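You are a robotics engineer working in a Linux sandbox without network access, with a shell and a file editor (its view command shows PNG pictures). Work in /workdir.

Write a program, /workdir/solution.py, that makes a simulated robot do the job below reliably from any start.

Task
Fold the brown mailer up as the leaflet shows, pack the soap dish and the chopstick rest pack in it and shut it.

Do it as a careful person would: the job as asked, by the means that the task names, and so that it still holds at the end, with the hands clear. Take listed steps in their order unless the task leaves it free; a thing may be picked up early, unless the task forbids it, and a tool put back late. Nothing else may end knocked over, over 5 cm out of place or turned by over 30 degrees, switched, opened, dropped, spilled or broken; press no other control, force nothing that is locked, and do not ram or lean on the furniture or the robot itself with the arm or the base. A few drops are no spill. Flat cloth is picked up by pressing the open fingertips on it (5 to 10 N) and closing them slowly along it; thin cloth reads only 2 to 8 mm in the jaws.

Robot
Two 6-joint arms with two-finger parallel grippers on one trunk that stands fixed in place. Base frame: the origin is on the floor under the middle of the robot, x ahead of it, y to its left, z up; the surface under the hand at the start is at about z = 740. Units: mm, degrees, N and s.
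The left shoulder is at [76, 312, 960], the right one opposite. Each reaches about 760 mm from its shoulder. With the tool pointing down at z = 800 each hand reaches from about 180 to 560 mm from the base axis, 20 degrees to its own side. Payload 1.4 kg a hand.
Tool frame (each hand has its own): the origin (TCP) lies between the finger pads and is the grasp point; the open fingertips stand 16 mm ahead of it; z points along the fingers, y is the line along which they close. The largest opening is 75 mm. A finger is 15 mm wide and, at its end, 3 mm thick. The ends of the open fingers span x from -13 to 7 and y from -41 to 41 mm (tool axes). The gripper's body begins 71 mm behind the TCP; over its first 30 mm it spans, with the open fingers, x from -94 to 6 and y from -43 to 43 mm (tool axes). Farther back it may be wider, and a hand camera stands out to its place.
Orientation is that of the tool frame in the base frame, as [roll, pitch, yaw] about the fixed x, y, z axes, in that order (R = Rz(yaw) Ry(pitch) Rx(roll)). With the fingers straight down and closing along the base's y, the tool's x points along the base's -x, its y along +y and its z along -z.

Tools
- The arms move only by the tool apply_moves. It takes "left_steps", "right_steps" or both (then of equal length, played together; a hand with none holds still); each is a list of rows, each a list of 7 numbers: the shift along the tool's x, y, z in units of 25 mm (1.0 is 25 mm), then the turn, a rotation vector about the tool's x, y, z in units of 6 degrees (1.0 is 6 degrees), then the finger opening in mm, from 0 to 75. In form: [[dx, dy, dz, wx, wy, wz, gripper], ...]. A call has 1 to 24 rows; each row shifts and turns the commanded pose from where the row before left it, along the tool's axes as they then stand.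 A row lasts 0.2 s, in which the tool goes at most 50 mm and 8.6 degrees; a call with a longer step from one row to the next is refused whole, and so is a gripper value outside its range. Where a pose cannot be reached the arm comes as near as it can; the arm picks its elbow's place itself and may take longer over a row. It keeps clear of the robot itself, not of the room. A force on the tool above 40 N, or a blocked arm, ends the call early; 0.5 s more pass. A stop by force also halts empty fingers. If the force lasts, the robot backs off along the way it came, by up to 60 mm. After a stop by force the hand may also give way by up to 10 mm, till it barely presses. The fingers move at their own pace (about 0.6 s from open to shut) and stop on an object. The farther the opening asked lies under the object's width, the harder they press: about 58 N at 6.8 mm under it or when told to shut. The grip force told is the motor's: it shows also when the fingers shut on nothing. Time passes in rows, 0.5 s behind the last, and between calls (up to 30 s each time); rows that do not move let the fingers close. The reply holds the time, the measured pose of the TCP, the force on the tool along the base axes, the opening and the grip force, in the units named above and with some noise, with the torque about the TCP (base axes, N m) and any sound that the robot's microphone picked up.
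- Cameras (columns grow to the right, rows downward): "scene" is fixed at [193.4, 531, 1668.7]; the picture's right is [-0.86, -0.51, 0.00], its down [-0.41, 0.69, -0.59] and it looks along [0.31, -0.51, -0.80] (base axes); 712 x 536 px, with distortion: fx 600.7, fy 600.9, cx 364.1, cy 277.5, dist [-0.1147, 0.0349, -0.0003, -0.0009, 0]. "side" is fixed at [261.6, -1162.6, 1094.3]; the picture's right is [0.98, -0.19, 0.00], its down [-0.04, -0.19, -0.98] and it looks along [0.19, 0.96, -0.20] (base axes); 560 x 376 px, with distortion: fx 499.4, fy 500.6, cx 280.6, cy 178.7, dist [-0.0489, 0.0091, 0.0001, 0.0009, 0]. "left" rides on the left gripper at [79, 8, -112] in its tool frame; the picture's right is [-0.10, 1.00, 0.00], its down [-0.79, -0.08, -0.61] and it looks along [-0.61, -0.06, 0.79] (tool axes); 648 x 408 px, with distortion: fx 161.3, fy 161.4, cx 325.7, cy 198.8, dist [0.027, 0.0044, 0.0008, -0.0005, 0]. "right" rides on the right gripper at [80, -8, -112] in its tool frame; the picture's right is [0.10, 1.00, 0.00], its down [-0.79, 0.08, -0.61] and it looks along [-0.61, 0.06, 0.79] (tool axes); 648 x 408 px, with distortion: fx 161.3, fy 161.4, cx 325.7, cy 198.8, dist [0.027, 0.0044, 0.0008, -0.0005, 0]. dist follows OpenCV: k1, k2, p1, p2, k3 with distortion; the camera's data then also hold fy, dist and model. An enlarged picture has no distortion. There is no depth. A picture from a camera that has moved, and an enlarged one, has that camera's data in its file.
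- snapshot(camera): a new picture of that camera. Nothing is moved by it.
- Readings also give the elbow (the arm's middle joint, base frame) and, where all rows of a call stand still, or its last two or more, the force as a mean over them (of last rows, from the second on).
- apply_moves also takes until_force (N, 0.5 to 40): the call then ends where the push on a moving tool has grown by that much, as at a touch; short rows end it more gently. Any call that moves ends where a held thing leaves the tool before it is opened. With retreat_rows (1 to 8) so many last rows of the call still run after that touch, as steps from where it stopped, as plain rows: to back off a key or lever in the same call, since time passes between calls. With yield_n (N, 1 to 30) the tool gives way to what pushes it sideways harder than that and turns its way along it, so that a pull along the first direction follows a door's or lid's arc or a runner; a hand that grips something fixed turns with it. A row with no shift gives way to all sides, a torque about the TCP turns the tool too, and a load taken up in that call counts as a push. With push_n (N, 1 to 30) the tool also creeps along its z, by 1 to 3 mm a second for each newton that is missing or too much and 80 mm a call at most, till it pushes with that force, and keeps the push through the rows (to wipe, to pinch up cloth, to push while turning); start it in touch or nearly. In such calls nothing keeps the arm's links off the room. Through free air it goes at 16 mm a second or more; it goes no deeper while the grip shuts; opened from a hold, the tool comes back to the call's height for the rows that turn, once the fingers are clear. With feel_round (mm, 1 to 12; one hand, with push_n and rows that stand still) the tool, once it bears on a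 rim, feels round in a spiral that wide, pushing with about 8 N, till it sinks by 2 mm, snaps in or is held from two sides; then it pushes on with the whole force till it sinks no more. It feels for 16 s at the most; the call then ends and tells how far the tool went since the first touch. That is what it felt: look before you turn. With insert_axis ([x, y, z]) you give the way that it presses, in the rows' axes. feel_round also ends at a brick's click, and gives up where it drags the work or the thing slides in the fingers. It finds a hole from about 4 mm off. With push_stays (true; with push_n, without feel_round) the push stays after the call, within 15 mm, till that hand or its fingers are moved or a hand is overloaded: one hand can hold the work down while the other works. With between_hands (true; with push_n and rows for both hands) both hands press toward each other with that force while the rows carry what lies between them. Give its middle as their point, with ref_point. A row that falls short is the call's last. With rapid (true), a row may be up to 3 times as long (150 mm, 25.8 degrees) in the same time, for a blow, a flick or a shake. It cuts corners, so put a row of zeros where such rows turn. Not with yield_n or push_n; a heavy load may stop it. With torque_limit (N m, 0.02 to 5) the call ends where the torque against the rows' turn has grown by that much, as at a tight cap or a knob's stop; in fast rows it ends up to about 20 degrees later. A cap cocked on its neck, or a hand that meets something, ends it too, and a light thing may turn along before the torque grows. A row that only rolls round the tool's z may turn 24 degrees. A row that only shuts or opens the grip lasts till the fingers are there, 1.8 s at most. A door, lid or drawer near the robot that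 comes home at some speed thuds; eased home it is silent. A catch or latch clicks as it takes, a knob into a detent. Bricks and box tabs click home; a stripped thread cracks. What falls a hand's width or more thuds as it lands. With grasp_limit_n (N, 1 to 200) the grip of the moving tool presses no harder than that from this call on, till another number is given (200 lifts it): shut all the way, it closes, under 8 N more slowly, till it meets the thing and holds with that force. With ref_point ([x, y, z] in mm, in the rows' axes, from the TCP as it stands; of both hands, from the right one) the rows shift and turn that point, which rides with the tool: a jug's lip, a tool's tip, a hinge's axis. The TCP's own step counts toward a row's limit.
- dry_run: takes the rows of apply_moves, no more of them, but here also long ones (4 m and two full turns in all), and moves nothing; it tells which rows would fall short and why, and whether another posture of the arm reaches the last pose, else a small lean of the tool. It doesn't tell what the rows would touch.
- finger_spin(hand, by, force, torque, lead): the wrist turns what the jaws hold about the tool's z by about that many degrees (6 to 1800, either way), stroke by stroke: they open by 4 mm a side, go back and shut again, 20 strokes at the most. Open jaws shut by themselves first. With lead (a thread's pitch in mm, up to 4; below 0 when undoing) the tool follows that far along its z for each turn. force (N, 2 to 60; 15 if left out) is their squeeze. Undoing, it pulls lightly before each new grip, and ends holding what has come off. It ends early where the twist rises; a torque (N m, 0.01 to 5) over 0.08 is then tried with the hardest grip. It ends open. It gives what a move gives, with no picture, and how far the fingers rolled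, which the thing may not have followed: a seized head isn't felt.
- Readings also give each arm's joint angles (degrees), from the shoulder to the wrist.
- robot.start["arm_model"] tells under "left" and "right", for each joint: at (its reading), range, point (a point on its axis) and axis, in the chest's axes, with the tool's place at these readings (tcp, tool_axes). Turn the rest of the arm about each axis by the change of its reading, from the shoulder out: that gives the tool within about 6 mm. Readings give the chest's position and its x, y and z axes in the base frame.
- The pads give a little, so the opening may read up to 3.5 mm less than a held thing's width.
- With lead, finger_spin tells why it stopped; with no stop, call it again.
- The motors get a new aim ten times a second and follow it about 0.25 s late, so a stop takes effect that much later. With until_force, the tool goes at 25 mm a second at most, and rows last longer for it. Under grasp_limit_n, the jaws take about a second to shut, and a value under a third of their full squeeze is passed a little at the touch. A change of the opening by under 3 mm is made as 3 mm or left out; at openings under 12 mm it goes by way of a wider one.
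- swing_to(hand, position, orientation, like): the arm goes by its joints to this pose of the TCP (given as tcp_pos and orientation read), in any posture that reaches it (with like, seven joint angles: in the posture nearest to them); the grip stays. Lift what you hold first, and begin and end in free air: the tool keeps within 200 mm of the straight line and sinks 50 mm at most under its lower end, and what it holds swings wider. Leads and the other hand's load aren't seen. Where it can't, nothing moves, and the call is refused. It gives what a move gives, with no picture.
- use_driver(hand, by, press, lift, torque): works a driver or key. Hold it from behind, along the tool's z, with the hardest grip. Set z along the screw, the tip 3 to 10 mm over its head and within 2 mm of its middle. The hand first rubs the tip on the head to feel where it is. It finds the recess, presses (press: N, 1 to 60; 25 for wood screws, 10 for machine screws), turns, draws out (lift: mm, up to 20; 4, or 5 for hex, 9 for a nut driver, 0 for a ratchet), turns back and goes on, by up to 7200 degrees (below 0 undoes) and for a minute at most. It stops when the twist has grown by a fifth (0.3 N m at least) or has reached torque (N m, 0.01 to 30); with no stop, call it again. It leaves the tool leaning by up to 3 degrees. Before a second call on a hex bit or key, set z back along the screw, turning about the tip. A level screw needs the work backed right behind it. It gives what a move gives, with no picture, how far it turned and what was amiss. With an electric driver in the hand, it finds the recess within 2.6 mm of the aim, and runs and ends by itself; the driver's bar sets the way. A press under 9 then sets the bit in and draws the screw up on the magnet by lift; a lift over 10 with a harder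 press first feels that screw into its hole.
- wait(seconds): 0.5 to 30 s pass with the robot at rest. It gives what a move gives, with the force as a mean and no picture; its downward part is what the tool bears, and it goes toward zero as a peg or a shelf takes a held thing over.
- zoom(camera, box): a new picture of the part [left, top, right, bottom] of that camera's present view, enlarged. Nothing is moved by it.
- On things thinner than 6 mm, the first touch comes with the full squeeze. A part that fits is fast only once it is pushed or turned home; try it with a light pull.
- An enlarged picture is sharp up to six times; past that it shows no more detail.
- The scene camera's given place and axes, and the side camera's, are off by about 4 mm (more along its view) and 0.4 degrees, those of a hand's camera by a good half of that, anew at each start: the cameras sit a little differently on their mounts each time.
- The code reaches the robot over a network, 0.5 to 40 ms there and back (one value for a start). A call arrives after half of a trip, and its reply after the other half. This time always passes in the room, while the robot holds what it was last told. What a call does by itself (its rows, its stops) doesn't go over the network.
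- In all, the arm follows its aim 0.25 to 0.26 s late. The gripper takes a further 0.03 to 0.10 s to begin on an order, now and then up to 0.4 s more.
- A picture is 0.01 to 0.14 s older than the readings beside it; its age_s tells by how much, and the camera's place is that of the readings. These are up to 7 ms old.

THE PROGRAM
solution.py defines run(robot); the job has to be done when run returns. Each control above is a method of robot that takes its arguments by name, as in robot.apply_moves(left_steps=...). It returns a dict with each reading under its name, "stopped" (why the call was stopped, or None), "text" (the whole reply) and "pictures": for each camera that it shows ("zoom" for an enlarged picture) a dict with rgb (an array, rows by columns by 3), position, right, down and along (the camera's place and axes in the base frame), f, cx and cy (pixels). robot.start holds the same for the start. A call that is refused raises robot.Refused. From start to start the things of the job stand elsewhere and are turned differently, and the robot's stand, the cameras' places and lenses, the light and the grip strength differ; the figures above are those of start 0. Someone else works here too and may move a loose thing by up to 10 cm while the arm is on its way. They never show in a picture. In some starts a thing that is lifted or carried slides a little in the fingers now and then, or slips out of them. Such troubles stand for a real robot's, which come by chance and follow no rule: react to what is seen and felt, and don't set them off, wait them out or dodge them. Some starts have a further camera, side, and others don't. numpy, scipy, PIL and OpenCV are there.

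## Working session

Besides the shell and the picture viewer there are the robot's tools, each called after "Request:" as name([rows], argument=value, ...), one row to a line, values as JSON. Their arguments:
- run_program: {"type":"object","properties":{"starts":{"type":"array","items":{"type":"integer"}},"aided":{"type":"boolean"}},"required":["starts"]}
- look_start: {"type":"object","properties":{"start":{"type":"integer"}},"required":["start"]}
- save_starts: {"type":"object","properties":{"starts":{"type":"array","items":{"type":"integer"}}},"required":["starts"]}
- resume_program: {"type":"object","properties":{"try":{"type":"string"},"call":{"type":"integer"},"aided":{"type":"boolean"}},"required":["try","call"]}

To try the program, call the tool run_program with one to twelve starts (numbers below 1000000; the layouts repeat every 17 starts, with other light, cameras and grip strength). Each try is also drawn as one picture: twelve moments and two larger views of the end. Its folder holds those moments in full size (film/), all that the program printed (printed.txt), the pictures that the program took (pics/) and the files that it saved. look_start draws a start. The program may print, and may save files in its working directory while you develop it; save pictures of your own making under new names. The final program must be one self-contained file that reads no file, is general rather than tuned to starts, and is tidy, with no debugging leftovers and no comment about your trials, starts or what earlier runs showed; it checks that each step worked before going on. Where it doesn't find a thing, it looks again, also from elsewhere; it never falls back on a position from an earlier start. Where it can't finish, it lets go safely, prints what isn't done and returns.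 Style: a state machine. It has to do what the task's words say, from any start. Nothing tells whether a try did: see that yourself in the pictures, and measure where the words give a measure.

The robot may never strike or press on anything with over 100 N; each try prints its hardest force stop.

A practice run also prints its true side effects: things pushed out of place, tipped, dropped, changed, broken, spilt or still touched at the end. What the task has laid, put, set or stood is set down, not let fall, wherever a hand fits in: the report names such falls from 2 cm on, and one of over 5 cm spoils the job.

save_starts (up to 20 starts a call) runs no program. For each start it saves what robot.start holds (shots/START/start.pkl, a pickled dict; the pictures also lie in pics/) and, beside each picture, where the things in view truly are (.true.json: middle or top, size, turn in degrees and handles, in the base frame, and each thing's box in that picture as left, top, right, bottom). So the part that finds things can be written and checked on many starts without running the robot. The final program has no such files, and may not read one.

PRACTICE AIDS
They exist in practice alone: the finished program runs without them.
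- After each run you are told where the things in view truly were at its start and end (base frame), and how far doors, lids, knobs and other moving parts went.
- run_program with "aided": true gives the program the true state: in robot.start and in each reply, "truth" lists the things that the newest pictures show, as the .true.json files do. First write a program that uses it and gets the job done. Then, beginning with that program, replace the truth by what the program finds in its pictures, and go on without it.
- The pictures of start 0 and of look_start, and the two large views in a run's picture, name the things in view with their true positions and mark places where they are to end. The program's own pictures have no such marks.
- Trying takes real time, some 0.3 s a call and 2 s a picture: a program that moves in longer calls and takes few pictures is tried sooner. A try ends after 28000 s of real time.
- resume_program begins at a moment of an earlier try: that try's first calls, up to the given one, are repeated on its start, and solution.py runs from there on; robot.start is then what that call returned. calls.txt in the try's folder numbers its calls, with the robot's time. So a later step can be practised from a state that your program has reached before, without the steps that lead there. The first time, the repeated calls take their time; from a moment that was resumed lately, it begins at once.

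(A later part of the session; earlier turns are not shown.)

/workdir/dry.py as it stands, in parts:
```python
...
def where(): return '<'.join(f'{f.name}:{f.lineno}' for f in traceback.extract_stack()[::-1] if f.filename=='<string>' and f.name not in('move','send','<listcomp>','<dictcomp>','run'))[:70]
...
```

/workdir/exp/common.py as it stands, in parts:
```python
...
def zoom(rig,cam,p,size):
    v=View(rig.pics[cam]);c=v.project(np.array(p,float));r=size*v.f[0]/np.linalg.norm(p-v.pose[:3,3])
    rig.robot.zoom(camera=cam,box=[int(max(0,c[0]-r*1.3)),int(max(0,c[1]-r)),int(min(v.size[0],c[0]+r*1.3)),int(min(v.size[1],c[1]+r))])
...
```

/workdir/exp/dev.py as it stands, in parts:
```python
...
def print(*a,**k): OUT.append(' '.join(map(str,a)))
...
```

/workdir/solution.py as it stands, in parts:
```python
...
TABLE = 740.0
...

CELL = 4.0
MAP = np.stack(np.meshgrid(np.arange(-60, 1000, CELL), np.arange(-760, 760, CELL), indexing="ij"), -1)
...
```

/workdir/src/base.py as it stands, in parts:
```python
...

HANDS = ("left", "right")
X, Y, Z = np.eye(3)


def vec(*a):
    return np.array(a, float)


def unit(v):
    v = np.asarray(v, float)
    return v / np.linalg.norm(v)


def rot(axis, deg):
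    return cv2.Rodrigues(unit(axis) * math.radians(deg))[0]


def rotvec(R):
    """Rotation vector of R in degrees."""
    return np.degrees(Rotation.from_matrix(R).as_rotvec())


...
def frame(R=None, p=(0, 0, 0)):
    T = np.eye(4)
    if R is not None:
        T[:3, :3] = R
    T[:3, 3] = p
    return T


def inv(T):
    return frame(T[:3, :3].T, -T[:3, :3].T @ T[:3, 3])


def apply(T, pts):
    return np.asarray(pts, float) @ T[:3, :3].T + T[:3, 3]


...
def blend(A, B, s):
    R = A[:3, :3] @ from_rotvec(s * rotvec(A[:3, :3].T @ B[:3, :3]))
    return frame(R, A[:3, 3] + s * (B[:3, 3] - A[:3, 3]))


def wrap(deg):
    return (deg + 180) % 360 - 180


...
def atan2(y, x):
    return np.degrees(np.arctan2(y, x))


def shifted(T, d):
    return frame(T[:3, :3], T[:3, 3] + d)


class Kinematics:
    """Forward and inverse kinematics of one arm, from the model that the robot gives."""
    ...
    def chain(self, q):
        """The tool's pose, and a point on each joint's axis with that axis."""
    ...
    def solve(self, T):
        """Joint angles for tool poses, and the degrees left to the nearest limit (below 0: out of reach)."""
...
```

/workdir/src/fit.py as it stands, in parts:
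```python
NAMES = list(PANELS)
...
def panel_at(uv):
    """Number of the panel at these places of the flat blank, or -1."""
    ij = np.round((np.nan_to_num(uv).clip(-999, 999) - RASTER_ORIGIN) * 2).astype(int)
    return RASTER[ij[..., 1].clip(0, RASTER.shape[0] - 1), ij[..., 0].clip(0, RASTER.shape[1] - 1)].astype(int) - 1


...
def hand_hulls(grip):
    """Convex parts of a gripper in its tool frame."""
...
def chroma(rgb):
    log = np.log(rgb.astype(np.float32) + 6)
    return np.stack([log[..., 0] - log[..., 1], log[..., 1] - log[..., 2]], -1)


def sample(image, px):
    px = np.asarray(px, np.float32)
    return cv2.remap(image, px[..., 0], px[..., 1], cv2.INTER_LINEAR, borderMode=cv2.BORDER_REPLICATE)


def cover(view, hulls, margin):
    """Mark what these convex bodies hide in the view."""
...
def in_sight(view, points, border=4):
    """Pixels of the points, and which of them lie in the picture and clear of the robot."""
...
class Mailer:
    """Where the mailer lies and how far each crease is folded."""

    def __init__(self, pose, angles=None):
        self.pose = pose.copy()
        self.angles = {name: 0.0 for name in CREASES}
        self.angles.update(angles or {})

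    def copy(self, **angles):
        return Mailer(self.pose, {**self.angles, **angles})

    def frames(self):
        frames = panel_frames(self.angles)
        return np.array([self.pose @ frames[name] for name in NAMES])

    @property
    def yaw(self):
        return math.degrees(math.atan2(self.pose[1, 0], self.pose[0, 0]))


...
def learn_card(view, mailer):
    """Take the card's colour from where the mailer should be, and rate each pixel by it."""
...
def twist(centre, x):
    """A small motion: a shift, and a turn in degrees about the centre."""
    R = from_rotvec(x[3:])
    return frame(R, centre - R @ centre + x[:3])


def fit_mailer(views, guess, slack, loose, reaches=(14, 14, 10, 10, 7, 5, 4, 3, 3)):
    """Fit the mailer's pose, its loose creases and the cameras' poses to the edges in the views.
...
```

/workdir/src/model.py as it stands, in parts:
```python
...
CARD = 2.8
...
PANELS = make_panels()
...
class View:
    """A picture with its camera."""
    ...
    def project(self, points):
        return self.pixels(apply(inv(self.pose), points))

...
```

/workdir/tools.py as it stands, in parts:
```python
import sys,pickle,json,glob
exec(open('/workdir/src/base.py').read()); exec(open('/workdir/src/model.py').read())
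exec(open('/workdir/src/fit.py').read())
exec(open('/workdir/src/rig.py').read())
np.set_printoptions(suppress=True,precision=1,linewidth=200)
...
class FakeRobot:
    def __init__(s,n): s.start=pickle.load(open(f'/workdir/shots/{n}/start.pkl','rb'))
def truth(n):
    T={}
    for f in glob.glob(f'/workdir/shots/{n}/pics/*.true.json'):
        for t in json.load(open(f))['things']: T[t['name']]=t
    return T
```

```bash
cd /workdir && python3 - <<'EOF'
s=open('src/rig.py').read()
i=s.index('CELL = 4.0')
open('src/find.py','w').write('\n\n'+s[i:])
open('src/rig_old.py','w').write(s)
EOF
cat > src/rig.py <<'EOF'


TIP = frame(None, (0, 0, 16))
DOWN = np.diag([-1.0, 1.0, -1.0])
GIVE = np.degrees(1 / vec(80, 80, 80, 20, 20, 20))    # degrees that each joint yields to one N m
DRAG = vec(0.15, 0.45, 0.5, 0.3, 0.15, 0.25)          # degrees that each joint trails by friction


class Trouble(Exception):
    """A step did not work."""


class Aim:
    """A pose for the fingertips, with the opening and the force and torque (N mm) that they are to exert there."""

    def __init__(self, pose, grip=None, force=(0, 0, 0), torque=(0, 0, 0), pace=30.0):
        self.pose, self.grip, self.pace = pose, grip, pace
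        self.force, self.torque = np.array(force, float), np.array(torque, float)


def attitude(heading, lean=0.0, roll=0.0, sway=0.0):
    """Tool axes: fingers down, rolled about themselves, tips leaning ahead (and swayed left), then headed."""
    return rot(Z, heading) @ rot(X, sway) @ rot(Y, -lean) @ rot(Z, roll) @ DOWN


def pad_at(R, point, width, facing):
    """The fingertips' pose that puts the end of one pad, the one that faces this way, at the point."""
    return frame(R, point + np.sign(R[:, 1] @ facing) * R[:, 1] * width / 2)


def rod(a, b, radius):
    along = unit(b - a)
    across = unit(np.cross(along, X if abs(along[0]) < 0.8 else Y))
    return np.array([end + rot(along, turn) @ across * radius for end in (a, b) for turn in range(0, 360, 45)])


class Arm:
    """One arm: its readings, its calibration, and the rows that take its fingertips along a path."""

    def __init__(self, start, hand):
        self.hand = hand
        self.kin = Kinematics(start, hand)
        self.side = self.kin.side
        self.bias, self.sag, self.mount = np.zeros(6), np.zeros(3), np.zeros(6)
        self.read(start)
        self.rest()
        self.camera = inv(self.reading) @ View(start["pictures"][hand]).pose

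    def read(self, reply):
        R = Rotation.from_euler("xyz", reply[self.hand + "_orientation"], degrees=True).as_matrix()
        self.reading = frame(R, reply[self.hand + "_tcp_pos"])
        self.q = self.kin.solve(self.reading)[0]
        self.force = np.array(reply[self.hand + "_ft_force"], float)
        self.width = float(np.clip(reply[self.hand + "_grip_width"], 0, 75))

    def rest(self):
        """Take the measured pose as the commanded one, as the robot does after a stop."""
        self.command, self.q_aim, self.trim = self.reading.copy(), self.q.copy(), np.zeros(6)
        self.aim = Aim(self.tip, self.width)

    def error(self, q):
        """How far the joints truly are from their readings: an offset, and a sag under the hand's weight."""
        _, points, axes = self.kin.chain(q)
        hand = points[5] + 80 * self.side * axes[5]
        levers = np.einsum("ni,ni->n", np.cross(hand - points[1:4], -Z), axes[1:4]) / 1000
        return self.bias + np.r_[0, self.sag * levers, 0, 0]

    @property
    def tool(self):
        return self.kin.chain(self.q + self.error(self.q))[0]

    @property
    def tip(self):
        return self.tool @ TIP

    def room(self, poses):
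        """Degrees left to the nearest joint limit in the worst of these fingertip poses."""
        return float(self.kin.solve(np.array(poses) @ inv(TIP))[1].min())

    def bearing(self, point):
        """Heading and distance of a point from the arm's base."""
        x, y, _ = point - apply(self.kin.chest, self.kin.base)
        return atan2(y, x), math.hypot(x, y)

    def hulls(self):
        """Convex bodies that enclose the arm."""
        tool, points, axes = self.kin.chain(self.q + self.error(self.q))
        links = [rod(points[1], points[2], 50), rod(points[2], points[3], 62), rod(points[3], points[5], 45),
                 rod(points[4] + 55 * axes[4], points[4] - 55 * axes[4], 38)]
        return [apply(tool, hull) for hull in hand_hulls(self.width)] + links

    def row(self, aim):
        """The row that leads to this aim, allowing for the joints' friction and softness."""
        q = self.kin.solve(aim.pose @ inv(TIP))[0]
        q = q - self.error(q)
        step = q - self.q_aim
        self.trim += (DRAG * np.sign(step) - self.trim) * (1 - np.exp(-np.abs(step) / 0.3))
        _, points, axes = self.kin.chain(q)
        torque = np.einsum("ni,ni->n", np.cross(aim.pose[:3, 3] - points, aim.force) + aim.torque, axes) / 1000
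        command = self.kin.chain(q + self.trim + GIVE * torque)[0]
        change = inv(self.command) @ command
        excess = max(np.linalg.norm(change[:3, 3]) / 49, np.linalg.norm(rotvec(change[:3, :3])) / 8.5, 1.0)
        command = blend(self.command, command, 1 / excess)
        change = inv(self.command) @ command
        self.command, self.q_aim, self.aim = command, q, aim
        return [float(x) for x in (*change[:3, 3] / 25, *rotvec(change[:3, :3]) / 6, np.clip(aim.grip, 0, 75))]

    def spread(self, aims):
        """Fill in the aims so that each is one row from the last."""
        out, last = [], self.aim
        for aim in aims:
            grip = last.grip if aim.grip is None else aim.grip
            push = np.linalg.norm(aim.force - last.force)
            turn = np.linalg.norm(rotvec(last.pose[:3, :3].T @ aim.pose[:3, :3]))
            count = max(1, math.ceil(max(np.linalg.norm(aim.pose[:3, 3] - last.pose[:3, 3]) / aim.pace,
                                         (turn + push) / 6.0, push / 3.0) - 1e-6))
            out += [Aim(blend(last.pose, aim.pose, s), grip, last.force + s * (aim.force - last.force),
                        last.torque + s * (aim.torque - last.torque)) for s in np.arange(1, count + 1) / count]
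            last = out[-1]
        return out

    def route(self, goal, grip=None, height=0.0):
        """Aims that lead to the goal at no less than this height, turning the way that the joints allow."""
        ends = [shifted(T, max(0.0, TABLE + height - T[2, 3]) * Z) for T in (self.aim.pose, goal)]
        a, b = self.kin.solve(np.array(ends) @ inv(TIP))[0]
        count = math.ceil(max(np.abs(b - a).max() / 20, np.linalg.norm(ends[1][:3, 3] - ends[0][:3, 3]) / 120, 1))
        between = []
        for s in np.arange(1, count) / count:
            swung = self.kin.chain(a + s * (b - a))[0] @ TIP
            straight = frame(swung[:3, :3], blend(*ends, s)[:3, 3])
            between.append(straight if self.room([straight]) > 3 else swung)
        return [Aim(ends[0])] + [Aim(T, grip, pace=40) for T in between + [ends[1]]] + [Aim(goal, grip)]


class Rig:
    """The robot with both arms and its cameras."""

    def __init__(self, robot):
        self.robot = robot
        self.arms = {hand: Arm(robot.start, hand) for hand in HANDS}
        self.fixed = {name: View(picture) for name, picture in robot.start["pictures"].items() if name not in HANDS}
        self.calibrated = False
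        self.heard = ""

    def send(self, rows, squeeze):
        options = {"grasp_limit_n": squeeze} if squeeze else {}
        reply = self.robot.apply_moves(**{hand + "_steps": steps for hand, steps in rows.items()}, **options)
        for arm in self.arms.values():
            arm.read(reply)
            if "now the measured one" in reply["text"]:
                arm.rest()
        self.heard += reply["text"]
        if reply["stopped"] or "out of reach" in reply["text"]:
            raise Trouble(reply["stopped"] or "a pose was out of reach")

    def move(self, paths, squeeze=None):
        """Play a list of aims for each of the given arms, together; squeeze limits the grip force from now on."""
        paths = {arm: arm.spread(aims) for arm, aims in paths.items()}
        for arm, path in paths.items():
            if arm.room([aim.pose for aim in path]) < min(0.0, arm.room([arm.aim.pose]) - 1):
                raise Trouble(f"the {arm.hand} hand cannot reach {np.round(path[-1].pose[:3, 3])}")
        count = max(map(len, paths.values()))
        for first in range(0, count, 24):
            self.send({arm.hand: [arm.row(path[min(i, len(path) - 1)]) for i in range(first, min(first + 24, count))]
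                       for arm, path in paths.items()}, squeeze)

    def settle(self, *arms):
        """In free air, nudge the joints until the readings are at the aim."""
        for _ in range(3):
            rows = {}
            for arm in arms:
                miss, aim = np.linalg.norm(arm.tip[:3, 3] - arm.aim.pose[:3, 3]), arm.aim
                if miss > 14:
                    arm.rest()
                elif miss > 1.2:
                    arm.trim += 0.6 * np.clip(arm.q_aim - arm.q, -1, 1)
                if miss > 1.2:
                    rows[arm.hand] = [arm.row(aim)]
            if not rows:
                break
            self.send(rows, None)

    def view(self, camera, around=None):
        """A new picture, enlarged around some points if given, with its pose corrected and the arms marked in it."""
        if around is None:
            view = View(self.robot.snapshot(camera=camera)["pictures"][camera])
        else:
            whole = self.fixed[camera]
            px = whole.project(around)
            half = whole.size * np.clip((np.ptp(px, axis=0) / whole.size).max() / 2 + 0.03, 0.12, 0.5)
            middle = np.clip((px.min(0) + px.max(0)) / 2, half, whole.size - half)
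            box = [int(x) for x in (*(middle - half), *(middle + half))]
            view = View(self.robot.zoom(camera=camera, box=box)["pictures"]["zoom"])
        view.name = camera
        if camera in HANDS:
            arm = self.arms[camera]
            view.given = arm.tool @ twist(arm.camera[:3, 3], arm.mount) @ arm.camera
            view.pivot = arm.tip[:3, 3]
            mm, degrees = (1.2, 0.35) if self.calibrated else (8, 4)
            loaded = 1 + np.linalg.norm(arm.aim.force) / 6
            view.doubt = np.diag(np.repeat([mm * loaded, degrees * loaded], 3) ** 2)
        else:
            view.given = twist(view.pivot, self.fixed[camera].offset) @ view.pose
            if self.calibrated:
                view.doubt = np.diag(np.repeat([0.4, 0.02], 3) ** 2)
        view.pose = view.given.copy()
        for arm in self.arms.values():
            stalk = [rod(apply(arm.tool, (0, 0, -124)), apply(arm.tool, (105, 0, -124)), 18)]
            cover(view, arm.hulls()[:-4] if arm.hand == camera else arm.hulls() + stalk, 3)
        return view

    def calibrate(self, sightings, pose):
        """Find the joints' and cameras' errors from views of the flat blank, each fitted to the given pose.

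        A sighting is a fitted view with the joint readings at its time. Returns the blank's corrected pose.
        """
        start = {"left": 0, "right": 15, **{name: 36 + 6 * i for i, name in enumerate(self.fixed)}}
        arm_prior = [2.5] * 6 + [1.5] * 3 + [2.0] * 3 + [0.25] * 3
        prior = np.array(arm_prior * 2 + [30, 30, 1, 0.01, 0.01, 10] + [4, 4, 4, 0.4, 0.4, 0.4] * len(self.fixed))

        def take(x):
            for hand, arm in self.arms.items():
                arm.bias, arm.sag, arm.mount = np.split(x[start[hand]:start[hand] + 15], [6, 9])
            for name, whole in self.fixed.items():
                whole.offset = x[start[name]:start[name] + 6]
            return twist(pose[:3, 3], x[30:36])

        def misfit(x):
            shift, out = take(x), [x / prior]
            for view, q in sightings:
                if view.name in HANDS:
                    arm = self.arms[view.name]
                    camera = arm.kin.chain(q + arm.error(q))[0] @ twist(arm.camera[:3, 3], arm.mount) @ arm.camera
                    centre, scale = view.pivot, np.repeat([0.7, 0.2], 3)
                else:
                    camera = twist(view.pivot, self.fixed[view.name].offset) @ view.given
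                    centre, scale = pose[:3, 3], np.repeat([0.3, 0.3], 3)
                gap = shift @ view.pose @ inv(camera)
                out.append(np.r_[apply(gap, centre) - centre, rotvec(gap[:3, :3])] / scale)
            return np.concatenate(out)

        x = np.zeros(len(prior))
        J = np.array([misfit(d) for d in np.eye(len(x)) * 0.01]).T * 100 - 100 * misfit(x)[:, None]
        for _ in range(5):
            x = x - np.linalg.lstsq(J, misfit(x), rcond=None)[0]
        self.calibrated = np.sqrt(np.mean(misfit(x)[len(x):] ** 2)) < 2.0
        shift = take(x * self.calibrated)
        for arm in self.arms.values():
            arm.aim = Aim(arm.kin.chain(arm.q_aim + arm.error(arm.q_aim))[0] @ TIP, arm.aim.grip)
        if not self.calibrated:
            raise Trouble("the views of the blank do not agree")
        return shift @ pose
EOF
cat > src/find.py <<'EOF'


CELL = 4.0
MAP = np.stack(np.meshgrid(np.arange(-60, 1000, CELL), np.arange(-760, 760, CELL), indexing="ij"), -1)


def from_above(view, z):
    """The view laid on the level z, cell by cell of the map, and where it shows that level."""
    points = np.column_stack([MAP.reshape(-1, 2), np.full(MAP[..., 0].size, z)])
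    px, ok = in_sight(view, points, 1)
    smooth = cv2.GaussianBlur(view.rgb.astype(np.float32), (0, 0), 0.8)
    return sample(smooth, px.reshape(MAP.shape)), ok.reshape(MAP.shape[:2])


def is_blue(rgb):
    tint = chroma(rgb)
    return (tint[..., 1] < -0.2) & (tint.sum(-1) < -0.55)


def is_table(rgb):
    tint = chroma(rgb)
    return (tint[..., 0] < -0.1) & (tint[..., 1] > -0.05) & (rgb.mean(-1) > 20)


def is_card(rgb):
    tint = chroma(rgb)
    return (tint[..., 0] > 0.06) & (tint[..., 1] > 0.2) & (tint.sum(-1) > 0.38) & (rgb.mean(-1) > 35)


def is_pale(rgb):
    return (chroma(rgb)[..., 0] > -0.08) & (rgb.mean(-1) > 90)


ITEMS = {"soap dish": (vec(94, 54, 18), is_blue), "chopstick rest pack": (vec(85, 48, 17), is_pale)}


def best_place(votes, inside, size, yaws, allowed):
    """The pose on the table at which a shape covers the most votes and its surroundings the fewest."""
    cells = np.stack(np.meshgrid(*[np.arange(-size, size + 1, CELL)] * 2, indexing="ij"), -1)
    best = (-np.inf, None)
    for yaw in yaws:
        shape = inside(cells @ rot(Z, yaw)[:2, :2]).astype(np.float32)
        width = 2 * round(math.sqrt(shape.sum()) / 16 + 2) + 1
        pattern = 2 * shape - cv2.dilate(shape, cv2.getStructuringElement(cv2.MORPH_ELLIPSE, (width, width)))
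        score = cv2.filter2D(votes, -1, pattern / np.abs(pattern).sum(), borderType=cv2.BORDER_CONSTANT)
        score[~allowed] = -np.inf
        at = np.unravel_index(np.argmax(score), score.shape)
        if score[at] > best[0]:
            best = (score[at], frame(rot(Z, yaw), (*MAP[at], TABLE)))
    return best


def vote(views, z, is_thing):
    """For each cell of the map, from 1 where the views show the thing to -1 where they show the table."""
    votes, count = np.zeros((2, *MAP.shape[:2]), np.float32)
    for view in views:
        rgb, seen = from_above(view, z)
        seen &= np.linalg.norm(MAP - view.pose[:2, 3], axis=-1) < 2.2 * (view.pose[2, 3] - z)
        votes += seen * (is_thing(rgb).astype(np.float32) - is_table(rgb))
        count += seen
    return votes / np.maximum(count, 1)


def find_blank(views):
    """The flat blank's rough pose."""
    allowed = (MAP[..., 0] > 180) & (MAP[..., 0] < 700)
    votes = vote(views, TABLE + CARD, is_card)
    return Mailer(best_place(votes, lambda uv: panel_at(uv) >= 0, 320, range(-180, 180, 3), allowed)[1])


def find_margins(view, mailer):
    """Where the table begins, and where the free part of it ends at the leaflet (both along x)."""
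    cover(view, mailer.hulls(), 4)
    rgb, seen = from_above(view, TABLE)
    x, y = MAP[..., 0], MAP[..., 1]
    table = ndimage.binary_opening(is_table(rgb) & seen, np.ones((3, 3))) & (np.abs(y) < 560) & (x > 160)
    edge = np.percentile(np.where(table, x, 999).min(0)[table.any(0)], 15)
    upright = ndimage.binary_opening(~is_table(rgb) & seen, np.ones((23, 23)))
    return edge, np.where(upright & (np.abs(y) < 330) & (x > edge + 300), x, 900).min()


def find_item(views, name, mailer, edge):
    """The pose of an item that lies on the table, or None."""
    size, is_item = ITEMS[name]
    for view in views:
        cover(view, mailer.hulls(), 2)
        view.thing = cv2.GaussianBlur((~is_table(cv2.GaussianBlur(view.rgb, (0, 0), 0.7))).astype(np.float32), (0, 0), 1.2)
    allowed = (MAP[..., 0] > edge) & (MAP[..., 0] < 760) & (np.abs(MAP[..., 1]) < 660)
    score, rough = best_place(vote(views, TABLE + 0.7 * size[2], is_item),
                              lambda uv: np.all(np.abs(uv) < size[:2] / 2 + 2, -1), 72, range(0, 180, 6), allowed)
    if score < 0.45:
        return None
    corners = np.array([(a, b, c) for a in (-0.5, 0.5) for b in (-0.5, 0.5) for c in (0, 1)]) * size

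    def placed(x):
        return rough @ frame(rot(Z, x[2]), (x[0], x[1], 0))

    def mismatch(x):
        total = 0.0
        for view in seeing:
            hull = cv2.convexHull(view.project(apply(placed(x), corners)).astype(np.float32))[:, 0]
            sides = np.roll(hull, -1, 0) - hull
            lengths = np.linalg.norm(sides, axis=1, keepdims=True) + 1e-6
            px = hull + np.linspace(0.15, 0.85, 12)[:, None, None] * sides
            out = 2 * sides[:, ::-1] * (1, -1) / lengths
            free = sample((~view.covered).astype(np.float32), px + out)
            total += np.sum((sample(view.thing, px + out) - sample(view.thing, px - out)) * free * lengths[:, 0])
        return total

    seeing = [view for view in views if in_sight(view, apply(rough, corners))[1].sum() >= 3]
    simplex = np.vstack([np.zeros(3), 3 * np.eye(3)])
    return placed(optimize.minimize(mismatch, simplex[0], method="Nelder-Mead",
                                    options={"initial_simplex": simplex, "xatol": 0.1, "fatol": 0.5}).x)
EOF
python3 - <<'EOF'
s=open('/workdir/src/fit.py').read()
s=s.replace('''    @property
    def yaw(self):
        return math.degrees(math.atan2(self.pose[1, 0], self.pose[0, 0]))''','''    def hulls(self):
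        return [apply(T, [(u, v, z) for u, v in PANELS[name][3] for z in (0, CARD)])
                for name, T in zip(NAMES, self.frames())]

    @property
    def yaw(self):
        return yaw_of(self.pose)''')
open('/workdir/src/fit.py','w').write(s)
s=open('/workdir/src/base.py').read()
s=s.replace('''def shifted(T, d):''','''def yaw_of(T):
    return atan2(T[1, 0], T[0, 0])


def shifted(T, d):''').replace('HANDS = ("left", "right")\n','HANDS = ("left", "right")\nTABLE = 740.0\n')
open('/workdir/src/base.py','w').write(s)
s=open('/workdir/tools.py').read()
s=s.replace("exec(open('/workdir/src/rig.py').read())","exec(open('/workdir/src/rig.py').read());exec(open('/workdir/src/find.py').read())")
s=s.replace("'rb'))\ndef truth","'rb'))\n    def snapshot(s,camera): return s.start\ndef truth")
open('/workdir/tools.py','w').write(s)
EOF
cat > t4.py <<'EOF'
from tools import *
for n in range(17):
    rig=Rig(FakeRobot(n));T=truth(n)
    V=[rig.view(c) for c in ('scene','left','right')]
    m=find_blank(V)
    for v in V: learn_card(v,m)
    m=fit_mailer(V,m,[15,15,.01,.01,.01,5],{})
    e,f=find_margins(rig.view('scene'),m);s=f'{n} q{m.quality:.2f} {wrap(m.yaw-T["brown mailer"]["yaw"]):.0f} edge {e:.0f} far {f:.0f} +{f-e:.0f}'
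    for name in ITEMS:
        P=find_item(V,name,m,e)
        s+=f' | None' if P is None else f' | {P[:2,3]-T[name]["centre"][:2]} {(yaw_of(P)-T[name]["yaw"]+90)%180-90:.0f}' if name in T else ' | ?'
    print(s)
EOF
time python3 t4.py
```

```text
0 q0.96 0 edge 296 far 756 +460 | [ 5.6 -3.3] -1 | [ 3.3 19.8] -83
1 q0.97 0 edge 244 far 672 +428 | [1.5 1.2] -1 | [-0.   0.5] -2
2 q0.93 -0 edge 188 far 672 +484 | [-1.4 -2.8] 0 | [-3.6 -1.8] 0
3 q0.94 -0 edge 204 far 672 +468 | [ 5.3 -5. ] 1 | [  9.8 -14.4] -1
4 q0.96 -0 edge 196 far 680 +484 | [5.3 0.6] 2 | [ 0.8 -2.3] 0
5 q0.93 0 edge 296 far 720 +424 | None | [-0.7 -2. ] -1
6 q0.95 -0 edge 304 far 748 +444 | [ 0.4 -4.6] 0 | [-2.1 -1.1] -5
7 q0.96 0 edge 236 far 700 +464 | [-4.9  5.3] -0 | [-3.2  1.9] -1
8 q0.97 0 edge 190 far 660 +470 | [ 0.8 -2.1] -1 | [ 1.5 -4.7] 0
9 q0.68 0 edge 300 far 772 +472 | [6.2 3.9] 0 | [ 9.3 -1.8] 2
10 q0.96 1 edge 292 far 768 +476 | [1.7 9.1] 1 | [1.3 4.9] -0
11 q0.96 -0 edge 244 far 716 +472 | [ 2.6 -2.7] 1 | [ 2.5 -3.6] -0
12 q0.97 1 edge 236 far 708 +472 | [-0.1  1.5] 0 | [ 2.4 -0.4] 1
13 q0.96 -0 edge 192 far 660 +468 | [1.  1.9] 2 | [-0.4 -3.9] -0
14 q0.92 -0 edge 252 far 700 +448 | [ 5.5 -5.6] -1 | [  5.9 -10.4] 6
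15 q0.97 0 edge 196 far 660 +464 | [ 0.5 -3.7] 1 | [  4.4 -10.1] -3
16 q0.96 -0 edge 184 far 640 +456 | [2.4 5.5] 2 | [-2.   3.1] 1
real	0m23.050s
user	0m31.304s
sys	0m0.375s
```

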